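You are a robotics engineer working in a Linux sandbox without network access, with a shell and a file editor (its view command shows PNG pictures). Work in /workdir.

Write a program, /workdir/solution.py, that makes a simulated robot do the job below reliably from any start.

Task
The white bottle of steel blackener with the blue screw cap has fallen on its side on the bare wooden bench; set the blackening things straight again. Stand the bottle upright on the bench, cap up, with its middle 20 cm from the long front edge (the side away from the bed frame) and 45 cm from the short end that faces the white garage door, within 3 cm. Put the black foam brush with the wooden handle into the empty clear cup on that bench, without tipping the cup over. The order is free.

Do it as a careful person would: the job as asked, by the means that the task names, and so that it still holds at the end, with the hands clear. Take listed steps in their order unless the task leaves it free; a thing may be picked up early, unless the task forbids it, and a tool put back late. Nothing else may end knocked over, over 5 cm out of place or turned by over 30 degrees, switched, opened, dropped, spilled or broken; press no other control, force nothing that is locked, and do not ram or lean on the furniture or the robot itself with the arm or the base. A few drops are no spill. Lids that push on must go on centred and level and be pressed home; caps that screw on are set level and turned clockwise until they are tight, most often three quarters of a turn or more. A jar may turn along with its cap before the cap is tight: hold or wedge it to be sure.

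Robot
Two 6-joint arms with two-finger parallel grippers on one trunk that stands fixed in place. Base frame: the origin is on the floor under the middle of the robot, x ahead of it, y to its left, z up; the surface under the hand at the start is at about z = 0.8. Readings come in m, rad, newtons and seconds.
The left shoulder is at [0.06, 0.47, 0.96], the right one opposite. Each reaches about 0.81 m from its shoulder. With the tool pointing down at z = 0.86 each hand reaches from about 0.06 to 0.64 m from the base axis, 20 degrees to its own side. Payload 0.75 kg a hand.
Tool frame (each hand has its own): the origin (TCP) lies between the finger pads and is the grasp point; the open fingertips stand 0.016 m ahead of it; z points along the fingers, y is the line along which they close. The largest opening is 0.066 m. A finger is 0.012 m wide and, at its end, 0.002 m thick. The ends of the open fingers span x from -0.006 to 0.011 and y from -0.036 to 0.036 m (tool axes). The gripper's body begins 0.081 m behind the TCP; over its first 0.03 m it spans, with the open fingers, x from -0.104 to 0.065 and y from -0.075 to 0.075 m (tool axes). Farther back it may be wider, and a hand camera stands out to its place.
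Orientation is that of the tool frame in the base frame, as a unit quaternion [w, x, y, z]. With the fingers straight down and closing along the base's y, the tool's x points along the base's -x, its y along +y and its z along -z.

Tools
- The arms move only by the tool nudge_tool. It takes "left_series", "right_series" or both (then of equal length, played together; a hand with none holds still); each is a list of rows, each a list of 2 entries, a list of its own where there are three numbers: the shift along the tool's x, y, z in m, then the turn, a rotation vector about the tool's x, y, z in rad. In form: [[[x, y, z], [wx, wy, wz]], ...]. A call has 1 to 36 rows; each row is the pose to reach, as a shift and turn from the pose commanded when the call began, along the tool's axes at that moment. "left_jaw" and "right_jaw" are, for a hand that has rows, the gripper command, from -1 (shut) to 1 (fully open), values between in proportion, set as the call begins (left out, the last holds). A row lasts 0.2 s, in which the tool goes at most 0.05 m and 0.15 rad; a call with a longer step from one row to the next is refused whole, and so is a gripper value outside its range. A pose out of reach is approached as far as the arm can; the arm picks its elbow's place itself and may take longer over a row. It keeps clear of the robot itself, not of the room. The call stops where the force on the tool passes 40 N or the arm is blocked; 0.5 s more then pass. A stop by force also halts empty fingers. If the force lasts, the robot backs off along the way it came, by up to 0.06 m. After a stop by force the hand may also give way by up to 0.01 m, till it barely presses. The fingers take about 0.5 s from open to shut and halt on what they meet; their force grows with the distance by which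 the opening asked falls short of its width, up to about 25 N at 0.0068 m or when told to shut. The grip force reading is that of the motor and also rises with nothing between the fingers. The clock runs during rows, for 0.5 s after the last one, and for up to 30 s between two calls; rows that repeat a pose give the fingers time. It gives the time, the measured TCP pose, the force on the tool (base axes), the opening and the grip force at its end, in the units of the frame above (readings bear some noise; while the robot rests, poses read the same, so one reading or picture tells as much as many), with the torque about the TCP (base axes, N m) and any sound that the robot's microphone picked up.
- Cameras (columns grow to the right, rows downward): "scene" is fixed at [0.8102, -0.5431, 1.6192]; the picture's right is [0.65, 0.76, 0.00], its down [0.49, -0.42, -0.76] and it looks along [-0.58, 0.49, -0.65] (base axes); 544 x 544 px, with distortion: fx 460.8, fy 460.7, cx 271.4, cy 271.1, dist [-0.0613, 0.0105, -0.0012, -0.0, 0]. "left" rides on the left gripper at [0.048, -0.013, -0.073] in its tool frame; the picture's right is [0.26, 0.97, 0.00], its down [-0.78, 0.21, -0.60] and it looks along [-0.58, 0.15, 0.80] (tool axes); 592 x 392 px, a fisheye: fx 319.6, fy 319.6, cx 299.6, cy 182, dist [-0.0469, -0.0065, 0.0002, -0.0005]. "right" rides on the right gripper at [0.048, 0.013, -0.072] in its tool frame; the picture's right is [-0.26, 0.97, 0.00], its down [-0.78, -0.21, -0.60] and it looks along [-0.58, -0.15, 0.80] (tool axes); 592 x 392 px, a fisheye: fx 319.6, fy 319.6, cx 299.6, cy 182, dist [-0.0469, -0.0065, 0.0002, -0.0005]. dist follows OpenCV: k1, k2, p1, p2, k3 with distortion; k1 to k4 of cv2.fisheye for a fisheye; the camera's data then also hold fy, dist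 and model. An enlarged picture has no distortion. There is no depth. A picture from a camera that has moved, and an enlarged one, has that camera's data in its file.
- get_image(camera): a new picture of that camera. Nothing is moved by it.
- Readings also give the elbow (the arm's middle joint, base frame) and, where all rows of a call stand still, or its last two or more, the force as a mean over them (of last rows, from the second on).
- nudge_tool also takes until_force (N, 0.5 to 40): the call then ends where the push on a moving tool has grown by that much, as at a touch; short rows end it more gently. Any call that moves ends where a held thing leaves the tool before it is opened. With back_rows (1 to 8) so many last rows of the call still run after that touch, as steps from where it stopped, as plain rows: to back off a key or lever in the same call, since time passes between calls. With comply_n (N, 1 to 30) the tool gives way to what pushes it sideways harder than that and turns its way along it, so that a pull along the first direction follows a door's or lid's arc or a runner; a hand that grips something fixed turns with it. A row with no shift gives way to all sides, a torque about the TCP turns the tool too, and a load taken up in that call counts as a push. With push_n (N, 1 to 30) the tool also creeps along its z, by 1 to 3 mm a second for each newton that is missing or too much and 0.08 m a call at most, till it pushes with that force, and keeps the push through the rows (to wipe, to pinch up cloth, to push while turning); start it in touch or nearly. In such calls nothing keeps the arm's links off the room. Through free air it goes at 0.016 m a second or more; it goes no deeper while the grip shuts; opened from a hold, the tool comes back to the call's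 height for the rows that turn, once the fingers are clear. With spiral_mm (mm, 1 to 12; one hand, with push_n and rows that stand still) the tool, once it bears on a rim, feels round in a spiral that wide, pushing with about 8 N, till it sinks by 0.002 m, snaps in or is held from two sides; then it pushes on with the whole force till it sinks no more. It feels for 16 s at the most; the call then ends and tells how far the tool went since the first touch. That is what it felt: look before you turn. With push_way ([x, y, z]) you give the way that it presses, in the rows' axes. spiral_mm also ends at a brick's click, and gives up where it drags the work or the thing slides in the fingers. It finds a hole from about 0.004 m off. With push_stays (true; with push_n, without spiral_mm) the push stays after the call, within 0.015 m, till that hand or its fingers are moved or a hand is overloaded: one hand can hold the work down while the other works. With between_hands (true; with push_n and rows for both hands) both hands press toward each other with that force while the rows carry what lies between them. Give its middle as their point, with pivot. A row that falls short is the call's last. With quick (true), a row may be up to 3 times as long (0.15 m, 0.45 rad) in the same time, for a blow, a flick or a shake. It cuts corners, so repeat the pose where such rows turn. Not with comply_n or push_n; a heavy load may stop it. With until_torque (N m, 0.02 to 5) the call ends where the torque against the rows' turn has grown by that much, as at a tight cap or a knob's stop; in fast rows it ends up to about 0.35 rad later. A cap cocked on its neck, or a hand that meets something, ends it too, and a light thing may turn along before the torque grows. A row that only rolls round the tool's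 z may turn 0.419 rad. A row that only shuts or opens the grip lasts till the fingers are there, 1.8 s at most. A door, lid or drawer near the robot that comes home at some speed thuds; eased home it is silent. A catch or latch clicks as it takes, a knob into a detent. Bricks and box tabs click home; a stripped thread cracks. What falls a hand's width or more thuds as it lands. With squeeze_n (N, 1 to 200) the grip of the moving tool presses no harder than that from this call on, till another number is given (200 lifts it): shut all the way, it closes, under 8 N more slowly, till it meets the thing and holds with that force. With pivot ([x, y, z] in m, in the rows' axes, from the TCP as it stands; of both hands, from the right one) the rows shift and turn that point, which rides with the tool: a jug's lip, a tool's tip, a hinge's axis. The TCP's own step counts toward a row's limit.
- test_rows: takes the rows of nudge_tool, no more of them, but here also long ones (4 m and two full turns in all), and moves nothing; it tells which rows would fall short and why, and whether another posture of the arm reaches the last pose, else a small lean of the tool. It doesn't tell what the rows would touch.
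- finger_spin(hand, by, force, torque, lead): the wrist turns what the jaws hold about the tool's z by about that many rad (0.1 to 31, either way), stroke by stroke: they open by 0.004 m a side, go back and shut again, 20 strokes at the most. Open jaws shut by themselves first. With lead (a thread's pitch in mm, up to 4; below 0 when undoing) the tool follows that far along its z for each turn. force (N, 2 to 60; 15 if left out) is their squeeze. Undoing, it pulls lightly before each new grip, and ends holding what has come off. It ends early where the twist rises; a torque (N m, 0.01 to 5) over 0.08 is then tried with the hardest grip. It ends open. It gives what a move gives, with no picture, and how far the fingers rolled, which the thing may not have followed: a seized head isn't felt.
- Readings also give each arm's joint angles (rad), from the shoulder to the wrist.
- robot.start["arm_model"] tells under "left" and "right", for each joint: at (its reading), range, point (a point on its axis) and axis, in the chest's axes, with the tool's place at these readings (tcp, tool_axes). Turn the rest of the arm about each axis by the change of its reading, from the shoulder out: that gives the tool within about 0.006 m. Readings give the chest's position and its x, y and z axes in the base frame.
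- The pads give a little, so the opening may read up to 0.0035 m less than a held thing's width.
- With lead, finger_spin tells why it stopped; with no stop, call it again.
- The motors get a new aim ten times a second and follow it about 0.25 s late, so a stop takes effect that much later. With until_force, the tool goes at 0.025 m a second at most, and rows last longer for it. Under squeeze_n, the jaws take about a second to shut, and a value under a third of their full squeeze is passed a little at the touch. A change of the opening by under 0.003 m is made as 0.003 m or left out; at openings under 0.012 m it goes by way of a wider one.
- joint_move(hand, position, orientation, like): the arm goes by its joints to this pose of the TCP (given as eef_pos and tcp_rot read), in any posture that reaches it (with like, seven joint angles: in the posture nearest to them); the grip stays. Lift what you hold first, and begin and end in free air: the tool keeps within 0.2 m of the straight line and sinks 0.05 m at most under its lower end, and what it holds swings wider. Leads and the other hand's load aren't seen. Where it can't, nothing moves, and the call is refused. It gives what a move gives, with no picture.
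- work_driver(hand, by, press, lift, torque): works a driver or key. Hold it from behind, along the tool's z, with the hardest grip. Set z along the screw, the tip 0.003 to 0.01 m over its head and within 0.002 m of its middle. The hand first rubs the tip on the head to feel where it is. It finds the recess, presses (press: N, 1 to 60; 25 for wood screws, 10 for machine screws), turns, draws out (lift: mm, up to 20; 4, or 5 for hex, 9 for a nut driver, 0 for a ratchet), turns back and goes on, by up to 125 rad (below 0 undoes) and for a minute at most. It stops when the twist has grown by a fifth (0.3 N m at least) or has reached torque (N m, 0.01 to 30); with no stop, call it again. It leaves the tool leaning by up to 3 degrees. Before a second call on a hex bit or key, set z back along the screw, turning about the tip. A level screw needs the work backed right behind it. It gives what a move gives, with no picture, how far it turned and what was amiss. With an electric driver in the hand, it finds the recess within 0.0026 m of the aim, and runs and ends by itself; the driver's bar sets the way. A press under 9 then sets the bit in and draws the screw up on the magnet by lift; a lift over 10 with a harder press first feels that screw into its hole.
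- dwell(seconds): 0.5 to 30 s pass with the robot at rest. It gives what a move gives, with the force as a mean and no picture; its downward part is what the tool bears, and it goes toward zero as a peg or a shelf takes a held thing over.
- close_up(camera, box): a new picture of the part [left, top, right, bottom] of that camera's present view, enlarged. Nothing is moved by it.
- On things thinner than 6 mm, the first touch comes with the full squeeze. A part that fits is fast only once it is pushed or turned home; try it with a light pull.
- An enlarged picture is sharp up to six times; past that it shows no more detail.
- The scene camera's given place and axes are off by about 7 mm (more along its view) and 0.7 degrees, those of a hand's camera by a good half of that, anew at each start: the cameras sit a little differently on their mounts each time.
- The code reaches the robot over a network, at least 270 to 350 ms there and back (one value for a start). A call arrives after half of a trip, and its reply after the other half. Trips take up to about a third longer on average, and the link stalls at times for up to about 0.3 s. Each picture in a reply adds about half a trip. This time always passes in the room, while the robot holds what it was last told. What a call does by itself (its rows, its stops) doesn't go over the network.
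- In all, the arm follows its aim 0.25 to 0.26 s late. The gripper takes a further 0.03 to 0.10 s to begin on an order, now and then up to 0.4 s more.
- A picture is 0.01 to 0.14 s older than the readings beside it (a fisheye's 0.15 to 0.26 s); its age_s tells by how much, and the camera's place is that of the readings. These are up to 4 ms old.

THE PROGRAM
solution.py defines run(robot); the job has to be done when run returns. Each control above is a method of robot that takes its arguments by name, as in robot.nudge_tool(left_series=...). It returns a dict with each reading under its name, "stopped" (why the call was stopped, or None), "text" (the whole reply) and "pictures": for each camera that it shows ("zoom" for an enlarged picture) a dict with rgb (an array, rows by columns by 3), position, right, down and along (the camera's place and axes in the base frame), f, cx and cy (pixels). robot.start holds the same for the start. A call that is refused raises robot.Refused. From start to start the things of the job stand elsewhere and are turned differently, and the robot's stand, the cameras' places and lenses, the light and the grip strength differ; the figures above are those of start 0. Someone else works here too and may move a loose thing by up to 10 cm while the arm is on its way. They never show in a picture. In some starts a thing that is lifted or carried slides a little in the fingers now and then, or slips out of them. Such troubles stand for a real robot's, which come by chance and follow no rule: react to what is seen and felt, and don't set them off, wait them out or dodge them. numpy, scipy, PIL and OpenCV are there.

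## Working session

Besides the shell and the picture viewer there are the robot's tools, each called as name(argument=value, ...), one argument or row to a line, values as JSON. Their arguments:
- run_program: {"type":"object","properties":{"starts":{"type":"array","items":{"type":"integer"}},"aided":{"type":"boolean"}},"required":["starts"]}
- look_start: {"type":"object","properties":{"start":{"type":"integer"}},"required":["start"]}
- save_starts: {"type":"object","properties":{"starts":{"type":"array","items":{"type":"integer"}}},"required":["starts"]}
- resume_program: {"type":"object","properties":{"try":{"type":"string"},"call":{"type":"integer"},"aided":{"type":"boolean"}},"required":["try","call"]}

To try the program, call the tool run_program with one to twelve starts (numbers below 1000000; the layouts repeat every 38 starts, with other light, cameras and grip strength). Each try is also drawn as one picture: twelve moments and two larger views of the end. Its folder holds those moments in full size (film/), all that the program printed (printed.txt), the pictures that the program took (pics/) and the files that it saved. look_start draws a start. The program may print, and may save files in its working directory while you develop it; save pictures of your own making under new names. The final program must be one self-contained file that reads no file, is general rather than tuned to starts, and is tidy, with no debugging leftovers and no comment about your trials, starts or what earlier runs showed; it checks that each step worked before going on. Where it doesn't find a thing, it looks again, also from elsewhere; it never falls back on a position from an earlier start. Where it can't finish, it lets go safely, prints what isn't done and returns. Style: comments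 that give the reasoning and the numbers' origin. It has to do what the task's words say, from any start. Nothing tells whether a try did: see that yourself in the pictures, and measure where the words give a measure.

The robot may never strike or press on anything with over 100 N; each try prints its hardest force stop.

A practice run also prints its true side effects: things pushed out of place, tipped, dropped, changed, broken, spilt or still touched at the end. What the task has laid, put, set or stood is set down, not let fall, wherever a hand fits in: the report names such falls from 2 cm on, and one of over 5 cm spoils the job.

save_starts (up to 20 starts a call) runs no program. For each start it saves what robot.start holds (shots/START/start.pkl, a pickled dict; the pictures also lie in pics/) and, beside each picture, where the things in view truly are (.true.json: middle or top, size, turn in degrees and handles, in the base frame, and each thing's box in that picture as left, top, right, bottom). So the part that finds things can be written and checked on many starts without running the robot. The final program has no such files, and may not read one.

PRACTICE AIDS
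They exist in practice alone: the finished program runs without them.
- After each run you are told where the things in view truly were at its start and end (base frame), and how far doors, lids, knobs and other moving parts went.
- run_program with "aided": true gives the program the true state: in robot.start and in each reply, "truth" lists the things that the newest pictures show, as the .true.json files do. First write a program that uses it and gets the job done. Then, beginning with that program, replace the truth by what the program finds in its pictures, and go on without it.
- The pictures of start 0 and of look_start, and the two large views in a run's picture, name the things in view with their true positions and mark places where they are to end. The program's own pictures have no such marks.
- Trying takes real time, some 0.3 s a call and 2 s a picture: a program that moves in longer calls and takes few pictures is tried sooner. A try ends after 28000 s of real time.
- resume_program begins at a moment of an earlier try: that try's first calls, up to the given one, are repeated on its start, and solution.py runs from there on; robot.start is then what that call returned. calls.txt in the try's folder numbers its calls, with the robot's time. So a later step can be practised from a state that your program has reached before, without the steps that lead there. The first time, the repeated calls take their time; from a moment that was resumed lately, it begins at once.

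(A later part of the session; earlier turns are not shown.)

```bash
cd /workdir && for s in 4 18; do echo "=== $s"; grep -v ' fix ' runs/024_start$s/dbg.txt | cut -c1-170 | head -120; done
```

```text
=== 4
[1]       TRUE blackener bottle [0.573, 0.117, 0.835] 1.0 90
[1]       TRUE foam brush [0.417, -0.235, 0.808] -119.0 0
[1]       TRUE mixing cup [0.56, -0.256, 0.862] 162.0 0
[18]    placed [0, 1, 2, 3, 4, 5, 6, 7, 8, 9]
[18]    bottle sure 0.80 (array([0.572, 0.201, 0.835]), array([ 0.02, -1.  ,  0.  ]))
[18]    brush sure 0.88 (array([ 0.464, -0.156,  0.808]), array([-0.49, -0.87,  0.  ]))
[18]    cup sure 0.99 (array([ 0.564, -0.252,  0.8  ]), array([0., 0., 1.]))
[18] goal [0.553 0.255 0.8  ]
[23]    cup sure 0.98 (array([ 0.565, -0.252,  0.8  ]), array([0., 0., 1.]))
[23]    brush sure 0.75 (array([ 0.461, -0.154,  0.808]), array([-0.46, -0.89,  0.  ]))
[23]    slide option 0.45 right [210.  80. 225.] [ 0.013 -0.048  0.   ] 0.23 0.0
[27]    brush sure 0.66 (array([ 0.461, -0.154,  0.808]), array([-0.47, -0.88,  0.  ]))
[27]    slide option -0.15 right [210.  80. 225.] [ 0.013 -0.048  0.   ] 0.23 0.0
[30]    brush sure 0.78 (array([ 0.46 , -0.153,  0.808]), array([-0.46, -0.89,  0.  ]))
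[30]    slide option -0.15 right [210.  80. 225.] [ 0.013 -0.048  0.   ] 0.23 0.0
[34]    brush sure 0.71 (array([ 0.46 , -0.154,  0.808]), array([-0.46, -0.89,  0.  ]))
[37]    brush sure 0.68 (array([ 0.46 , -0.154,  0.808]), array([-0.46, -0.89,  0.  ]))
[40]    brush sure 0.62 (array([ 0.46 , -0.153,  0.808]), array([-0.46, -0.89,  0.  ]))
[43]    brush sure 0.58 (array([ 0.46 , -0.154,  0.808]), array([-0.46, -0.89,  0.  ]))
[43]    before settling brush [0.1 0.3 1.2 1.9 2.2 3.3] [3.1, 1.1, 6.2]
[43]    at grasp [0.1 0.3 1.2 1.9 2.2 3.3]
[44]    pressed [ 0.5 -0.2  9.7  1.1 -1.9 -0.2] [-2.8, -0.3, 25.7]
[45]       TRUE foam brush [0.432, -0.271, 0.808] -118.0 0
[45]    slid [  2.5  10.9   9.4  26.2 -20.    6. ] [10.2, 12.4, 11.6]
[47]       TRUE foam brush [0.432, -0.273, 0.808] -118.0 0
[53]    cup sure 0.99 (array([ 0.564, -0.253,  0.8  ]), array([0., 0., 1.]))
[53]    brush sure 0.82 (array([ 0.475, -0.193,  0.808]), array([-0.45, -0.89,  0.  ]))
[53]    slide option 0.46 right [210.  80. 225.] [ 0.013 -0.048  0.   ] 0.24 0.0
[57]    brush sure 0.57 (array([ 0.478, -0.194,  0.808]), array([-0.47, -0.88,  0.  ]))
[57]    slide option -0.14 right [210.  80. 225.] [ 0.013 -0.048  0.   ] 0.24 0.0
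[60]    brush sure 0.57 (array([ 0.475, -0.193,  0.808]), array([-0.46, -0.89,  0.  ]))
[60]    slide option -0.14 right [210.  80. 225.] [ 0.013 -0.048  0.   ] 0.24 0.0
[64]    brush sure 0.60 (array([ 0.475, -0.192,  0.808]), array([-0.46, -0.89,  0.  ]))
[67]    brush sure 0.61 (array([ 0.475, -0.192,  0.808]), array([-0.45, -0.89,  0.  ]))
[70]    brush sure 0.61 (array([ 0.474, -0.192,  0.808]), array([-0.46, -0.89,  0.  ]))
[73]    brush sure 0.53 (array([ 0.474, -0.192,  0.808]), array([-0.45, -0.89,  0.  ]))
[73]    before settling brush [-0.9  0.6 -0.   3.8  7.7  1.4] [2.5, 1.3, 5.4]
[73]    at grasp [-0.9  0.6 -0.   3.8  7.7  1.4]
[74]    pressed [ 0.2  0.8  9.2 -0.6 -7.8 -1.1] [-0.1, 2.0, 26.4]
[75]       TRUE foam brush [0.449, -0.311, 0.808] -118.0 0
[75]    slid [  3.8  10.5   9.2  16.6 -25.8  13.4] [8.3, 9.8, 11.5]
[83]    cup sure 0.81 (array([ 0.564, -0.252,  0.8  ]), array([0., 0., 1.]))
[83]    brush sure 0.50 (array([ 0.496, -0.233,  0.808]), array([-0.47, -0.88,  0.  ]))
[83]    slide option 0.53 right [150.  80. 225.] [-0.   -0.05  0.  ] 0.32 0.003
[87]    brush sure 0.66 (array([ 0.492, -0.231,  0.808]), array([-0.45, -0.89,  0.  ]))
[87]    slide option -0.07 right [150.  80. 225.] [-0.   -0.05  0.  ] 0.31 0.003
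[90]    brush sure 0.69 (array([ 0.492, -0.231,  0.808]), array([-0.45, -0.89,  0.  ]))
[90]    slide option -0.06 right [150.  80. 225.] [-0.   -0.05  0.  ] 0.32 0.003
[94]    brush sure 0.15 (array([ 0.49 , -0.23 ,  0.808]), array([-0.43, -0.9 ,  0.  ]))
[94]    old place [[0.71, 0.61], [0.04, 0.0]]
[97]    brush sure 0.17 (array([ 0.491, -0.23 ,  0.808]), array([-0.44, -0.9 ,  0.  ]))
[97]    old place [[0.65, 0.59], [0.33, 0.0]]
[100]    brush sure 0.17 (array([ 0.49 , -0.23 ,  0.808]), array([-0.43, -0.9 ,  0.  ]))
[100]    old place [[0.61, 0.61], [0.29, 0.0]]
[103]    brush sure 0.17 (array([ 0.491, -0.23 ,  0.808]), array([-0.44, -0.9 ,  0.  ]))
[103]    old place [[0.63, 0.4], [0.29, 0.0]]
[103]    before settling brush [-0.1  1.1  0.2  0.3 -4.4  3.3] [2.5, 0.3, 5.9]
[103]    at grasp [-0.1  1.1  0.2  0.3 -4.4  3.3]
[104]    pressed [ 0.   0.8  9.6  1.2 -2.8 -1. ] [-3.2, -0.9, 25.4]
[105]       TRUE foam brush [0.455, -0.351, 0.808] -118.0 0
[105]    slid [  4.9  11.4   9.2  16.2 -21.    0.2] [12.6, 8.4, 10.9]
[107]       TRUE foam brush [0.454, -0.354, 0.808] -118.0 0
[113]    cup sure 0.86 (array([ 0.565, -0.253,  0.8  ]), array([0., 0., 1.]))
[113]    brush sure 0.80 (array([ 0.498, -0.273,  0.808]), array([-0.45, -0.89,  0.  ]))
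[113]    plan brush 2.45 SHIFT right -15.0 0.09 0.03 [ 0.522 -0.405] [-0.5 -0.9]
[117]    brush sure 0.62 (array([ 0.502, -0.275,  0.808]), array([-0.48, -0.88,  0.  ]))
[117]    plan brush 1.85 SHIFT right -15.0 0.09 0.03 [ 0.522 -0.405] [-0.5 -0.9]
[120]    brush sure 0.59 (array([ 0.497, -0.273,  0.808]), array([-0.45, -0.89,  0.  ]))
[120]    plan brush 1.85 SHIFT right -15.0 0.09 0.03 [ 0.522 -0.405] [-0.5 -0.9]
[124]    brush sure 0.54 (array([ 0.497, -0.273,  0.808]), array([-0.45, -0.89,  0.  ]))
[127]    brush sure 0.53 (array([ 0.497, -0.272,  0.808]), array([-0.45, -0.89,  0.  ]))
[130]    brush sure 0.47 (array([ 0.497, -0.272,  0.808]), array([-0.45, -0.9 ,  0.  ]))
[133]    brush sure 0.40 (array([ 0.496, -0.272,  0.808]), array([-0.44, -0.9 ,  0.  ]))
[133]    before settling brush [-0.2 -0.8  0.8  3.3  0.3 -5.7] [-12.0, -4.4, 10.3]
[133]    at grasp [-0.2 -0.8  0.8  3.3  0.3 -5.7]
[134]    gap 0.0087
[135]       TRUE foam brush [0.451, -0.353, 0.859] -117.0 1
[136]       TRUE foam brush [0.471, -0.484, 0.87] -120.0 1
[137]       TRUE foam brush [0.474, -0.482, 0.828] -120.0 0
[138]       TRUE foam brush [0.472, -0.484, 0.808] -120.0 0
[147]    cup sure 0.98 (array([ 0.564, -0.252,  0.8  ]), array([0., 0., 1.]))
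[147]    brush sure 0.51 (array([ 0.524, -0.406,  0.808]), array([-0.49, -0.87,  0.  ]))
[153]    cup sure 0.99 (array([ 0.564, -0.251,  0.8  ]), array([0., 0., 1.]))
[153]    brush sure 0.61 (array([ 0.521, -0.405,  0.808]), array([-0.5 , -0.87,  0.  ]))
[153]    plan brush 0.85 right 15.0 True (1, 26) 0.02
[157]    brush sure 0.54 (array([ 0.526, -0.407,  0.808]), array([-0.5 , -0.86,  0.  ]))
[157]    plan brush 0.25 right 15.0 True (1, 26) 0.02
[160]    brush sure 0.62 (array([ 0.525, -0.406,  0.808]), array([-0.51, -0.86,  0.  ]))
[160]    plan brush 0.25 right 15.0 True (1, 26) 0.02
[164]    brush sure 0.52 (array([ 0.524, -0.407,  0.808]), array([-0.51, -0.86,  0.  ]))
[167]    brush sure 0.53 (array([ 0.524, -0.407,  0.808]), array([-0.51, -0.86,  0.  ]))
[170]    brush sure 0.52 (array([ 0.524, -0.407,  0.808]), array([-0.51, -0.86,  0.  ]))
[173]    brush sure 0.53 (array([ 0.524, -0.407,  0.808]), array([-0.51, -0.86,  0.  ]))
[173]    before settling brush [ 0.2  0.2  0.6 -5.7  1.2  0.8] [6.2, 1.3, 9.8]
[173]    at grasp [ 0.2  0.2  0.6 -5.7  1.2  0.8]
[174]       TRUE foam brush [0.473, -0.486, 0.808] -121.0 0
[174]    gap 0.0087
[175]       TRUE foam brush [0.47, -0.488, 0.859] -121.0 1
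[176]       TRUE foam brush [0.562, -0.24, 1.052] -98.0 78
[177]       TRUE foam brush [0.563, -0.235, 1.046] -100.0 79
[180]    in hand sure 0.75 [ 5. -0. -0. 18. 32. 10.] [ 0.57  -0.232  1.047] [-0.065 -0.183 -0.981]
[180]    cup sure 0.89 (array([ 0.563, -0.252,  0.8  ]), array([0., 0., 1.]))
[180]    over cup [ 4.1  0.3 -0.1 23.8 31.3 10.7]
[181]       TRUE foam brush [0.561, -0.236, 1.009] -96.0 77
[182]       TRUE foam brush [0.561, -0.235, 1.023] -91.0 78
[183]       TRUE foam brush [0.561, -0.236, 1.02] -90.0 78
[184]       TRUE foam brush [0.562, -0.239, 0.9] -86.0 78
[184]    in cup [ -0.6  -1.6   7.1  -4.1 -17.8   0.2]
[185]       TRUE foam brush [0.572, -0.232, 0.887] -103.0 71
[192]    cup sure 0.96 (array([ 0.565, -0.252,  0.8  ]), array([0., 0., 1.]))
[192]    brush sure 0.05 (array([ 0.575, -0.217,  0.972]), array([-0.03, -0.21, -0.98]))
[192]    in the cup sure 0.88
[198]    cup sure 0.95 (array([ 0.565, -0.253,  0.8  ]), array([0., 0., 1.]))
[198]    brush sure 0.09 (array([ 0.582, -0.201,  0.969]), array([-0.07, -0.31, -0.95]))
[198]    in the cup sure 0.92
[200] >> Done: the bottle stands on its place and the brush is in the cup.
[200] maxrss MB 505 cpu 101.281174
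=== 18
[1]       TRUE blackener bottle [0.573, 0.167, 0.835] 1.0 90
[1]       TRUE foam brush [0.542, -0.106, 0.808] 178.0 0
[1]       TRUE mixing cup [0.556, -0.226, 0.862] 175.0 0
[18]    placed [0, 1, 2, 3, 4, 5, 6, 7, 8, 9]
[18]    bottle sure 0.69 (array([0.574, 0.246, 0.835]), array([ 0.01, -1.  ,  0.  ]))
[18]    brush sure 0.90 (array([ 0.633, -0.108,  0.808]), array([-1.  ,  0.04,  0.  ]))
[18]    cup sure 0.96 (array([ 0.56 , -0.226,  0.8  ]), array([0., 0., 1.]))
[18] goal [0.556 0.301 0.8  ]
[20]       TRUE mixing cup [0.509, -0.231, 0.862] 175.0 0
[21]       TRUE mixing cup [0.487, -0.234, 0.862] 174.0 0
[23]    cup sure 0.65 (array([ 0.491, -0.235,  0.8  ]), array([0., 0., 1.]))
[23]    brush sure 0.90 (array([ 0.633, -0.108,  0.808]), array([-1.  ,  0.03,  0.  ]))
[23]    slide option 1.21 right [330.  65. 180.] [-0.048  0.013  0.   ] 0.52 0.0
[28]    brush sure 0.82 (array([ 0.633, -0.107,  0.808]), array([-1.  ,  0.03,  0.  ]))
[28]    slide option 0.54 right [330.  65. 180.] [-0.048  0.013  0.   ] 0.39 0.0
[31]    brush sure 0.55 (array([ 0.633, -0.108,  0.808]), array([-1.  ,  0.04,  0.  ]))
[31]    slide option 0.54 right [330.  65. 180.] [-0.048  0.013  0.   ] 0.39 0.0
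[35]    brush sure 0.50 (array([ 0.633, -0.112,  0.808]), array([-1.  ,  0.05,  0.  ]))
[38]    brush sure 0.50 (array([ 0.633, -0.112,  0.808]), array([-1.  ,  0.05,  0.  ]))
[41]    brush sure 0.50 (array([ 0.633, -0.112,  0.808]), array([-1.  ,  0.05,  0.  ]))
[44]    brush sure 0.50 (array([ 0.633, -0.112,  0.808]), array([-1.  ,  0.05,  0.  ]))
[44]    before settling brush [-0.2  0.1  0.9 -0.3 -0.8  3.2] [0.5, 2.6, 5.9]
[44]    at grasp [-0.2  0.1  0.9 -0.3 -0.8  3.2]
[45]    pressed [  2.5   1.5  12.5   5.3 -14.9   1.2] [-7.5, -5.8, 14.1]
[46]    slid [ 0.7 -1.  -1.5  2.2 -0.5 -4.6] [1.9, -0.2, -2.1]
[55]    cup sure 0.78 (array([ 0.491, -0.234,  0.8  ]), array([0., 0., 1.]))
[55]    brush sure 0.92 (array([ 0.633, -0.11 ,  0.808]), array([-1.  ,  0.05,  0.  ]))
[55]    slide option 1.09 right [ 0. 50. 90.] [-0.048  0.013  0.   ] 0.37 0.0
[59]    brush sure 0.58 (array([ 0.633, -0.109,  0.808]), array([-1.  ,  0.05,  0.  ]))
[59]    slide option 0.48 right [ 0. 50. 90.] [-0.048  0.013  0.   ] 0.37 0.0
[62]    brush sure 0.65 (array([ 0.634, -0.109,  0.808]), array([-1.  ,  0.04,  0.  ]))
[62]    slide option 0.49 right [ 0. 50. 90.] [-0.048  0.013  0.   ] 0.37 0.0
[66]    brush sure 0.73 (array([ 0.633, -0.114,  0.808]), array([-1.  ,  0.08,  0.  ]))
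[69]    brush sure 0.58 (array([ 0.634, -0.109,  0.808]), array([-1.  ,  0.05,  0.  ]))
[72]    brush sure 0.56 (array([ 0.634, -0.109,  0.808]), array([-1.  ,  0.05,  0.  ]))
[75]    brush sure 0.54 (array([ 0.633, -0.109,  0.808]), array([-1.  ,  0.04,  0.  ]))
[75]    before settling brush [-0.8 -0.5 -0.   3.2  5.9  6.3] [-10.9, -11.0, 4.7]
[75]    at grasp [-0.8 -0.5 -0.   3.2  5.9  6.3]
[76]    pressed [  3.4   1.3   8.5   6.8 -12.7  -5.4] [-8.6, -11.8, 10.3]
[77]       TRUE foam brush [0.544, -0.106, 0.808] 177.0 0
[77]    slid [ 2.1 -0.3  0.8  0.3 -5.3 -7.5] [7.4, 8.8, -3.1]
[86]    cup sure 0.76 (array([ 0.491, -0.233,  0.8  ]), array([0., 0., 1.]))
[86]    brush sure 0.88 (array([ 0.635, -0.11 ,  0.808]), array([-1.  ,  0.05,  0.  ]))
[86]    slide option 1.18 right [330.  65. 180.] [-0.048  0.013  0.   ] 0.43 0.0
[90]    brush sure 0.80 (array([ 0.635, -0.107,  0.808]), array([-1.  ,  0.03,  0.  ]))
[90]    slide option 0.60 right [330.  65. 180.] [-0.048  0.013  0.   ] 0.44 0.0
[93]    brush sure 0.55 (array([ 0.635, -0.108,  0.808]), array([-1.  ,  0.04,  0.  ]))
[93]    slide option 0.64 right [330.  65. 180.] [-0.048  0.013  0.   ] 0.45 0.0
[97]    brush sure 0.50 (array([ 0.635, -0.112,  0.808]), array([-1.  ,  0.06,  0.  ]))
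[100]    brush sure 0.50 (array([ 0.635, -0.112,  0.808]), array([-1.  ,  0.06,  0.  ]))
[103]    brush sure 0.55 (array([ 0.635, -0.107,  0.808]), array([-1.  ,  0.04,  0.  ]))
[106]    brush sure 0.55 (array([ 0.635, -0.107,  0.808]), array([-1.  ,  0.04,  0.  ]))
[106]    before settling brush [-0.8  0.4  0.7 -1.   1.1  2.3] [2.3, 5.0, 8.9]
[106]    at grasp [-0.8  0.4  0.7 -1.   1.1  2.3]
[107]    pressed [  3.    2.   12.5   9.9 -20.    6.4] [3.7, 7.1, 16.1]
[108]    slid [ 1.2 -1.5 -2.  -5.5 -2.7  1.7] [11.7, 15.5, -1.7]
[117]    cup sure 0.65 (array([ 0.491, -0.233,  0.8  ]), array([0., 0., 1.]))
[117]    brush sure 0.83 (array([ 0.636, -0.111,  0.808]), array([-1.  ,  0.06,  0.  ]))
[117]    slide option 1.32 right [330.  65.   0.] [-0.048  0.013  0.   ] 0.5 0.0
[117]    plan brush 4.32 SLIDE
[121]    brush sure 0.67 (array([ 0.636, -0.108,  0.808]), array([-1.  ,  0.04,  0.  ]))
[121]    slide option 0.73 right [330.  65.   0.] [-0.048  0.013  0.   ] 0.5 0.0
[121]    plan brush 3.73 SLIDE
[124]    brush sure 0.57 (array([ 0.636, -0.108,  0.808]), array([-1.  ,  0.05,  0.  ]))
[124]    slide option 0.72 right [330.  65.   0.] [-0.048  0.013  0.   ] 0.46 0.0
[124]    plan brush 3.72 SLIDE
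[128]    brush sure 0.57 (array([ 0.636, -0.108,  0.808]), array([-1.  ,  0.05,  0.  ]))
[131]    brush sure 0.65 (array([ 0.637, -0.108,  0.808]), array([-1.  ,  0.05,  0.  ]))
[134]    brush sure 0.63 (array([ 0.636, -0.108,  0.808]), array([-1.  ,  0.04,  0.  ]))
[137]    brush sure 0.58 (array([ 0.636, -0.108,  0.808]), array([-1.  ,  0.05,  0.  ]))
[137]    before settling brush [-0.8 -1.8 -1.5 -9.7  8.1 -2.7] [-8.3, -8.3, 5.4]
[137]    at grasp [-0.8 -1.8 -1.5 -9.7  8.1 -2.7]
[138]       TRUE foam brush [0.546, -0.105, 0.808] 177.0 0
[138]    pressed [  4.1   2.2  10.3  10.3 -16.8   4.3] [1.1, 2.8, 12.8]
[139]       TRUE foam brush [0.543, -0.105, 0.808] 177.0 0
[139]    slid [ 1.5  1.7  0.8  3.2 -5.7  3.8] [10.7, 13.1, -1.5]
[148]    cup sure 0.75 (array([ 0.491, -0.233,  0.8  ]), array([0., 0., 1.]))
[148]    brush sure 0.93 (array([ 0.634, -0.109,  0.808]), array([-1.  ,  0.05,  0.  ]))
[153]    cup sure 0.74 (array([ 0.492, -0.235,  0.8  ]), array([0., 0., 1.]))
[153]    brush sure 0.82 (array([ 0.634, -0.107,  0.808]), array([-1.  ,  0.04,  0.  ]))
[153]    slide option 1.18 right [ 0. 50. 90.] [-0.048  0.013  0.   ] 0.43 0.0
[153]    plan brush 4.18 SLIDE
[158]    brush sure 0.58 (array([ 0.634, -0.107,  0.808]), array([-1.  ,  0.04,  0.  ]))
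[158]    slide option 0.57 right [ 0. 50. 90.] [-0.048  0.013  0.   ] 0.43 0.0
[158]    plan brush 3.57 SLIDE
[161]    brush sure 0.63 (array([ 0.635, -0.107,  0.808]), array([-1.  ,  0.03,  0.  ]))
[161]    slide option 0.55 right [ 0. 50. 90.] [-0.048  0.013  0.   ] 0.41 0.0
[161]    plan brush 3.55 SLIDE
[165]    brush sure 0.58 (array([ 0.634, -0.107,  0.808]), array([-1.  ,  0.04,  0.  ]))
[168]    brush sure 0.56 (array([ 0.634, -0.111,  0.808]), array([-1.  ,  0.06,  0.  ]))
[171]    brush sure 0.56 (array([ 0.635, -0.112,  0.808]), array([-1.  ,  0.06,  0.  ]))
[174]    brush sure 0.55 (array([ 0.635, -0.112,  0.808]), array([-1.  ,  0.06,  0.  ]))
[174]    before settling brush [-0.6 -0.5 -0.5 -4.6  5.3 -5.2] [-12.5, -11.6, 4.6]
[174]    at grasp [-0.6 -0.5 -0.5 -4.6  5.3 -5.2]
[175]    pressed [  2.8   2.5   8.3  18.5 -18.   -3.2] [0.8, 4.3, 11.4]
[176]       TRUE foam brush [0.546, -0.107, 0.808] 175.0 0
[176]    slid [ 1.6  0.7 -0.3  8.9 -2.9 -2. ] [8.4, 9.1, -3.9]
[185]    cup sure 0.75 (array([ 0.491, -0.233,  0.8  ]), array([0., 0., 1.]))
[185]    brush sure 0.91 (array([ 0.636, -0.116,  0.808]), array([-1.  ,  0.09,  0.  ]))
[185]    slide option 1.29 right [330.  65.   0.] [-0.048  0.013  0.   ] 0.46 0.0
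[185]    plan brush 4.29 SLIDE
[189]    brush sure 0.69 (array([ 0.637, -0.111,  0.808]), array([-1.  ,  0.07,  0.  ]))
[189]    slide option 0.75 right [330.  65.   0.] [-0.048  0.013  0.   ] 0.48 0.0
[189]    plan brush 3.75 SLIDE
[192]    brush sure 0.57 (array([ 0.637, -0.112,  0.808]), array([-1.  ,  0.07,  0.  ]))
[192]    slide option 0.74 right [330.  65.   0.] [-0.048  0.013  0.   ] 0.48 0.0
[192]    plan brush 3.74 SLIDE
[196]    brush sure 0.63 (array([ 0.637, -0.112,  0.808]), array([-1.  ,  0.07,  0.  ]))
[199]    brush sure 0.65 (array([ 0.637, -0.112,  0.808]), array([-1.  ,  0.07,  0.  ]))
[202]    brush sure 0.57 (array([ 0.637, -0.112,  0.808]), array([-1.  ,  0.07,  0.  ]))
[205]    brush sure 0.55 (array([ 0.637, -0.112,  0.808]), array([-1.  ,  0.07,  0.  ]))
[205]    before settling brush [ 0.5 -0.5  0.7  3.6 -0.9  3.5] [4.8, 5.2, 4.8]
[205]    at grasp [ 0.5 -0.5  0.7  3.6 -0.9  3.5]
[206]    pressed [ 1.1 -0.9 10.1 -3.5 -9.8 -1.5] [-16.4, -15.8, 12.8]
[207]       TRUE foam brush [0.545, -0.105, 0.808] 176.0 0
[207]    slid [ 1.  -0.3  0.5 -6.8 -5.6  1.6] [9.8, 12.2, -1.2]
[216]    cup sure 0.76 (array([ 0.492, -0.234,  0.8  ]), array([0., 0., 1.]))
[216]    brush sure 0.84 (array([ 0.636, -0.111,  0.808]), array([-1.  ,  0.07,  0.  ]))
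[216]    slide option 1.32 right [330.  65. 315.] [-0.048  0.013  0.   ] 0.42 0.0
[216]    plan brush 4.32 SLIDE
```

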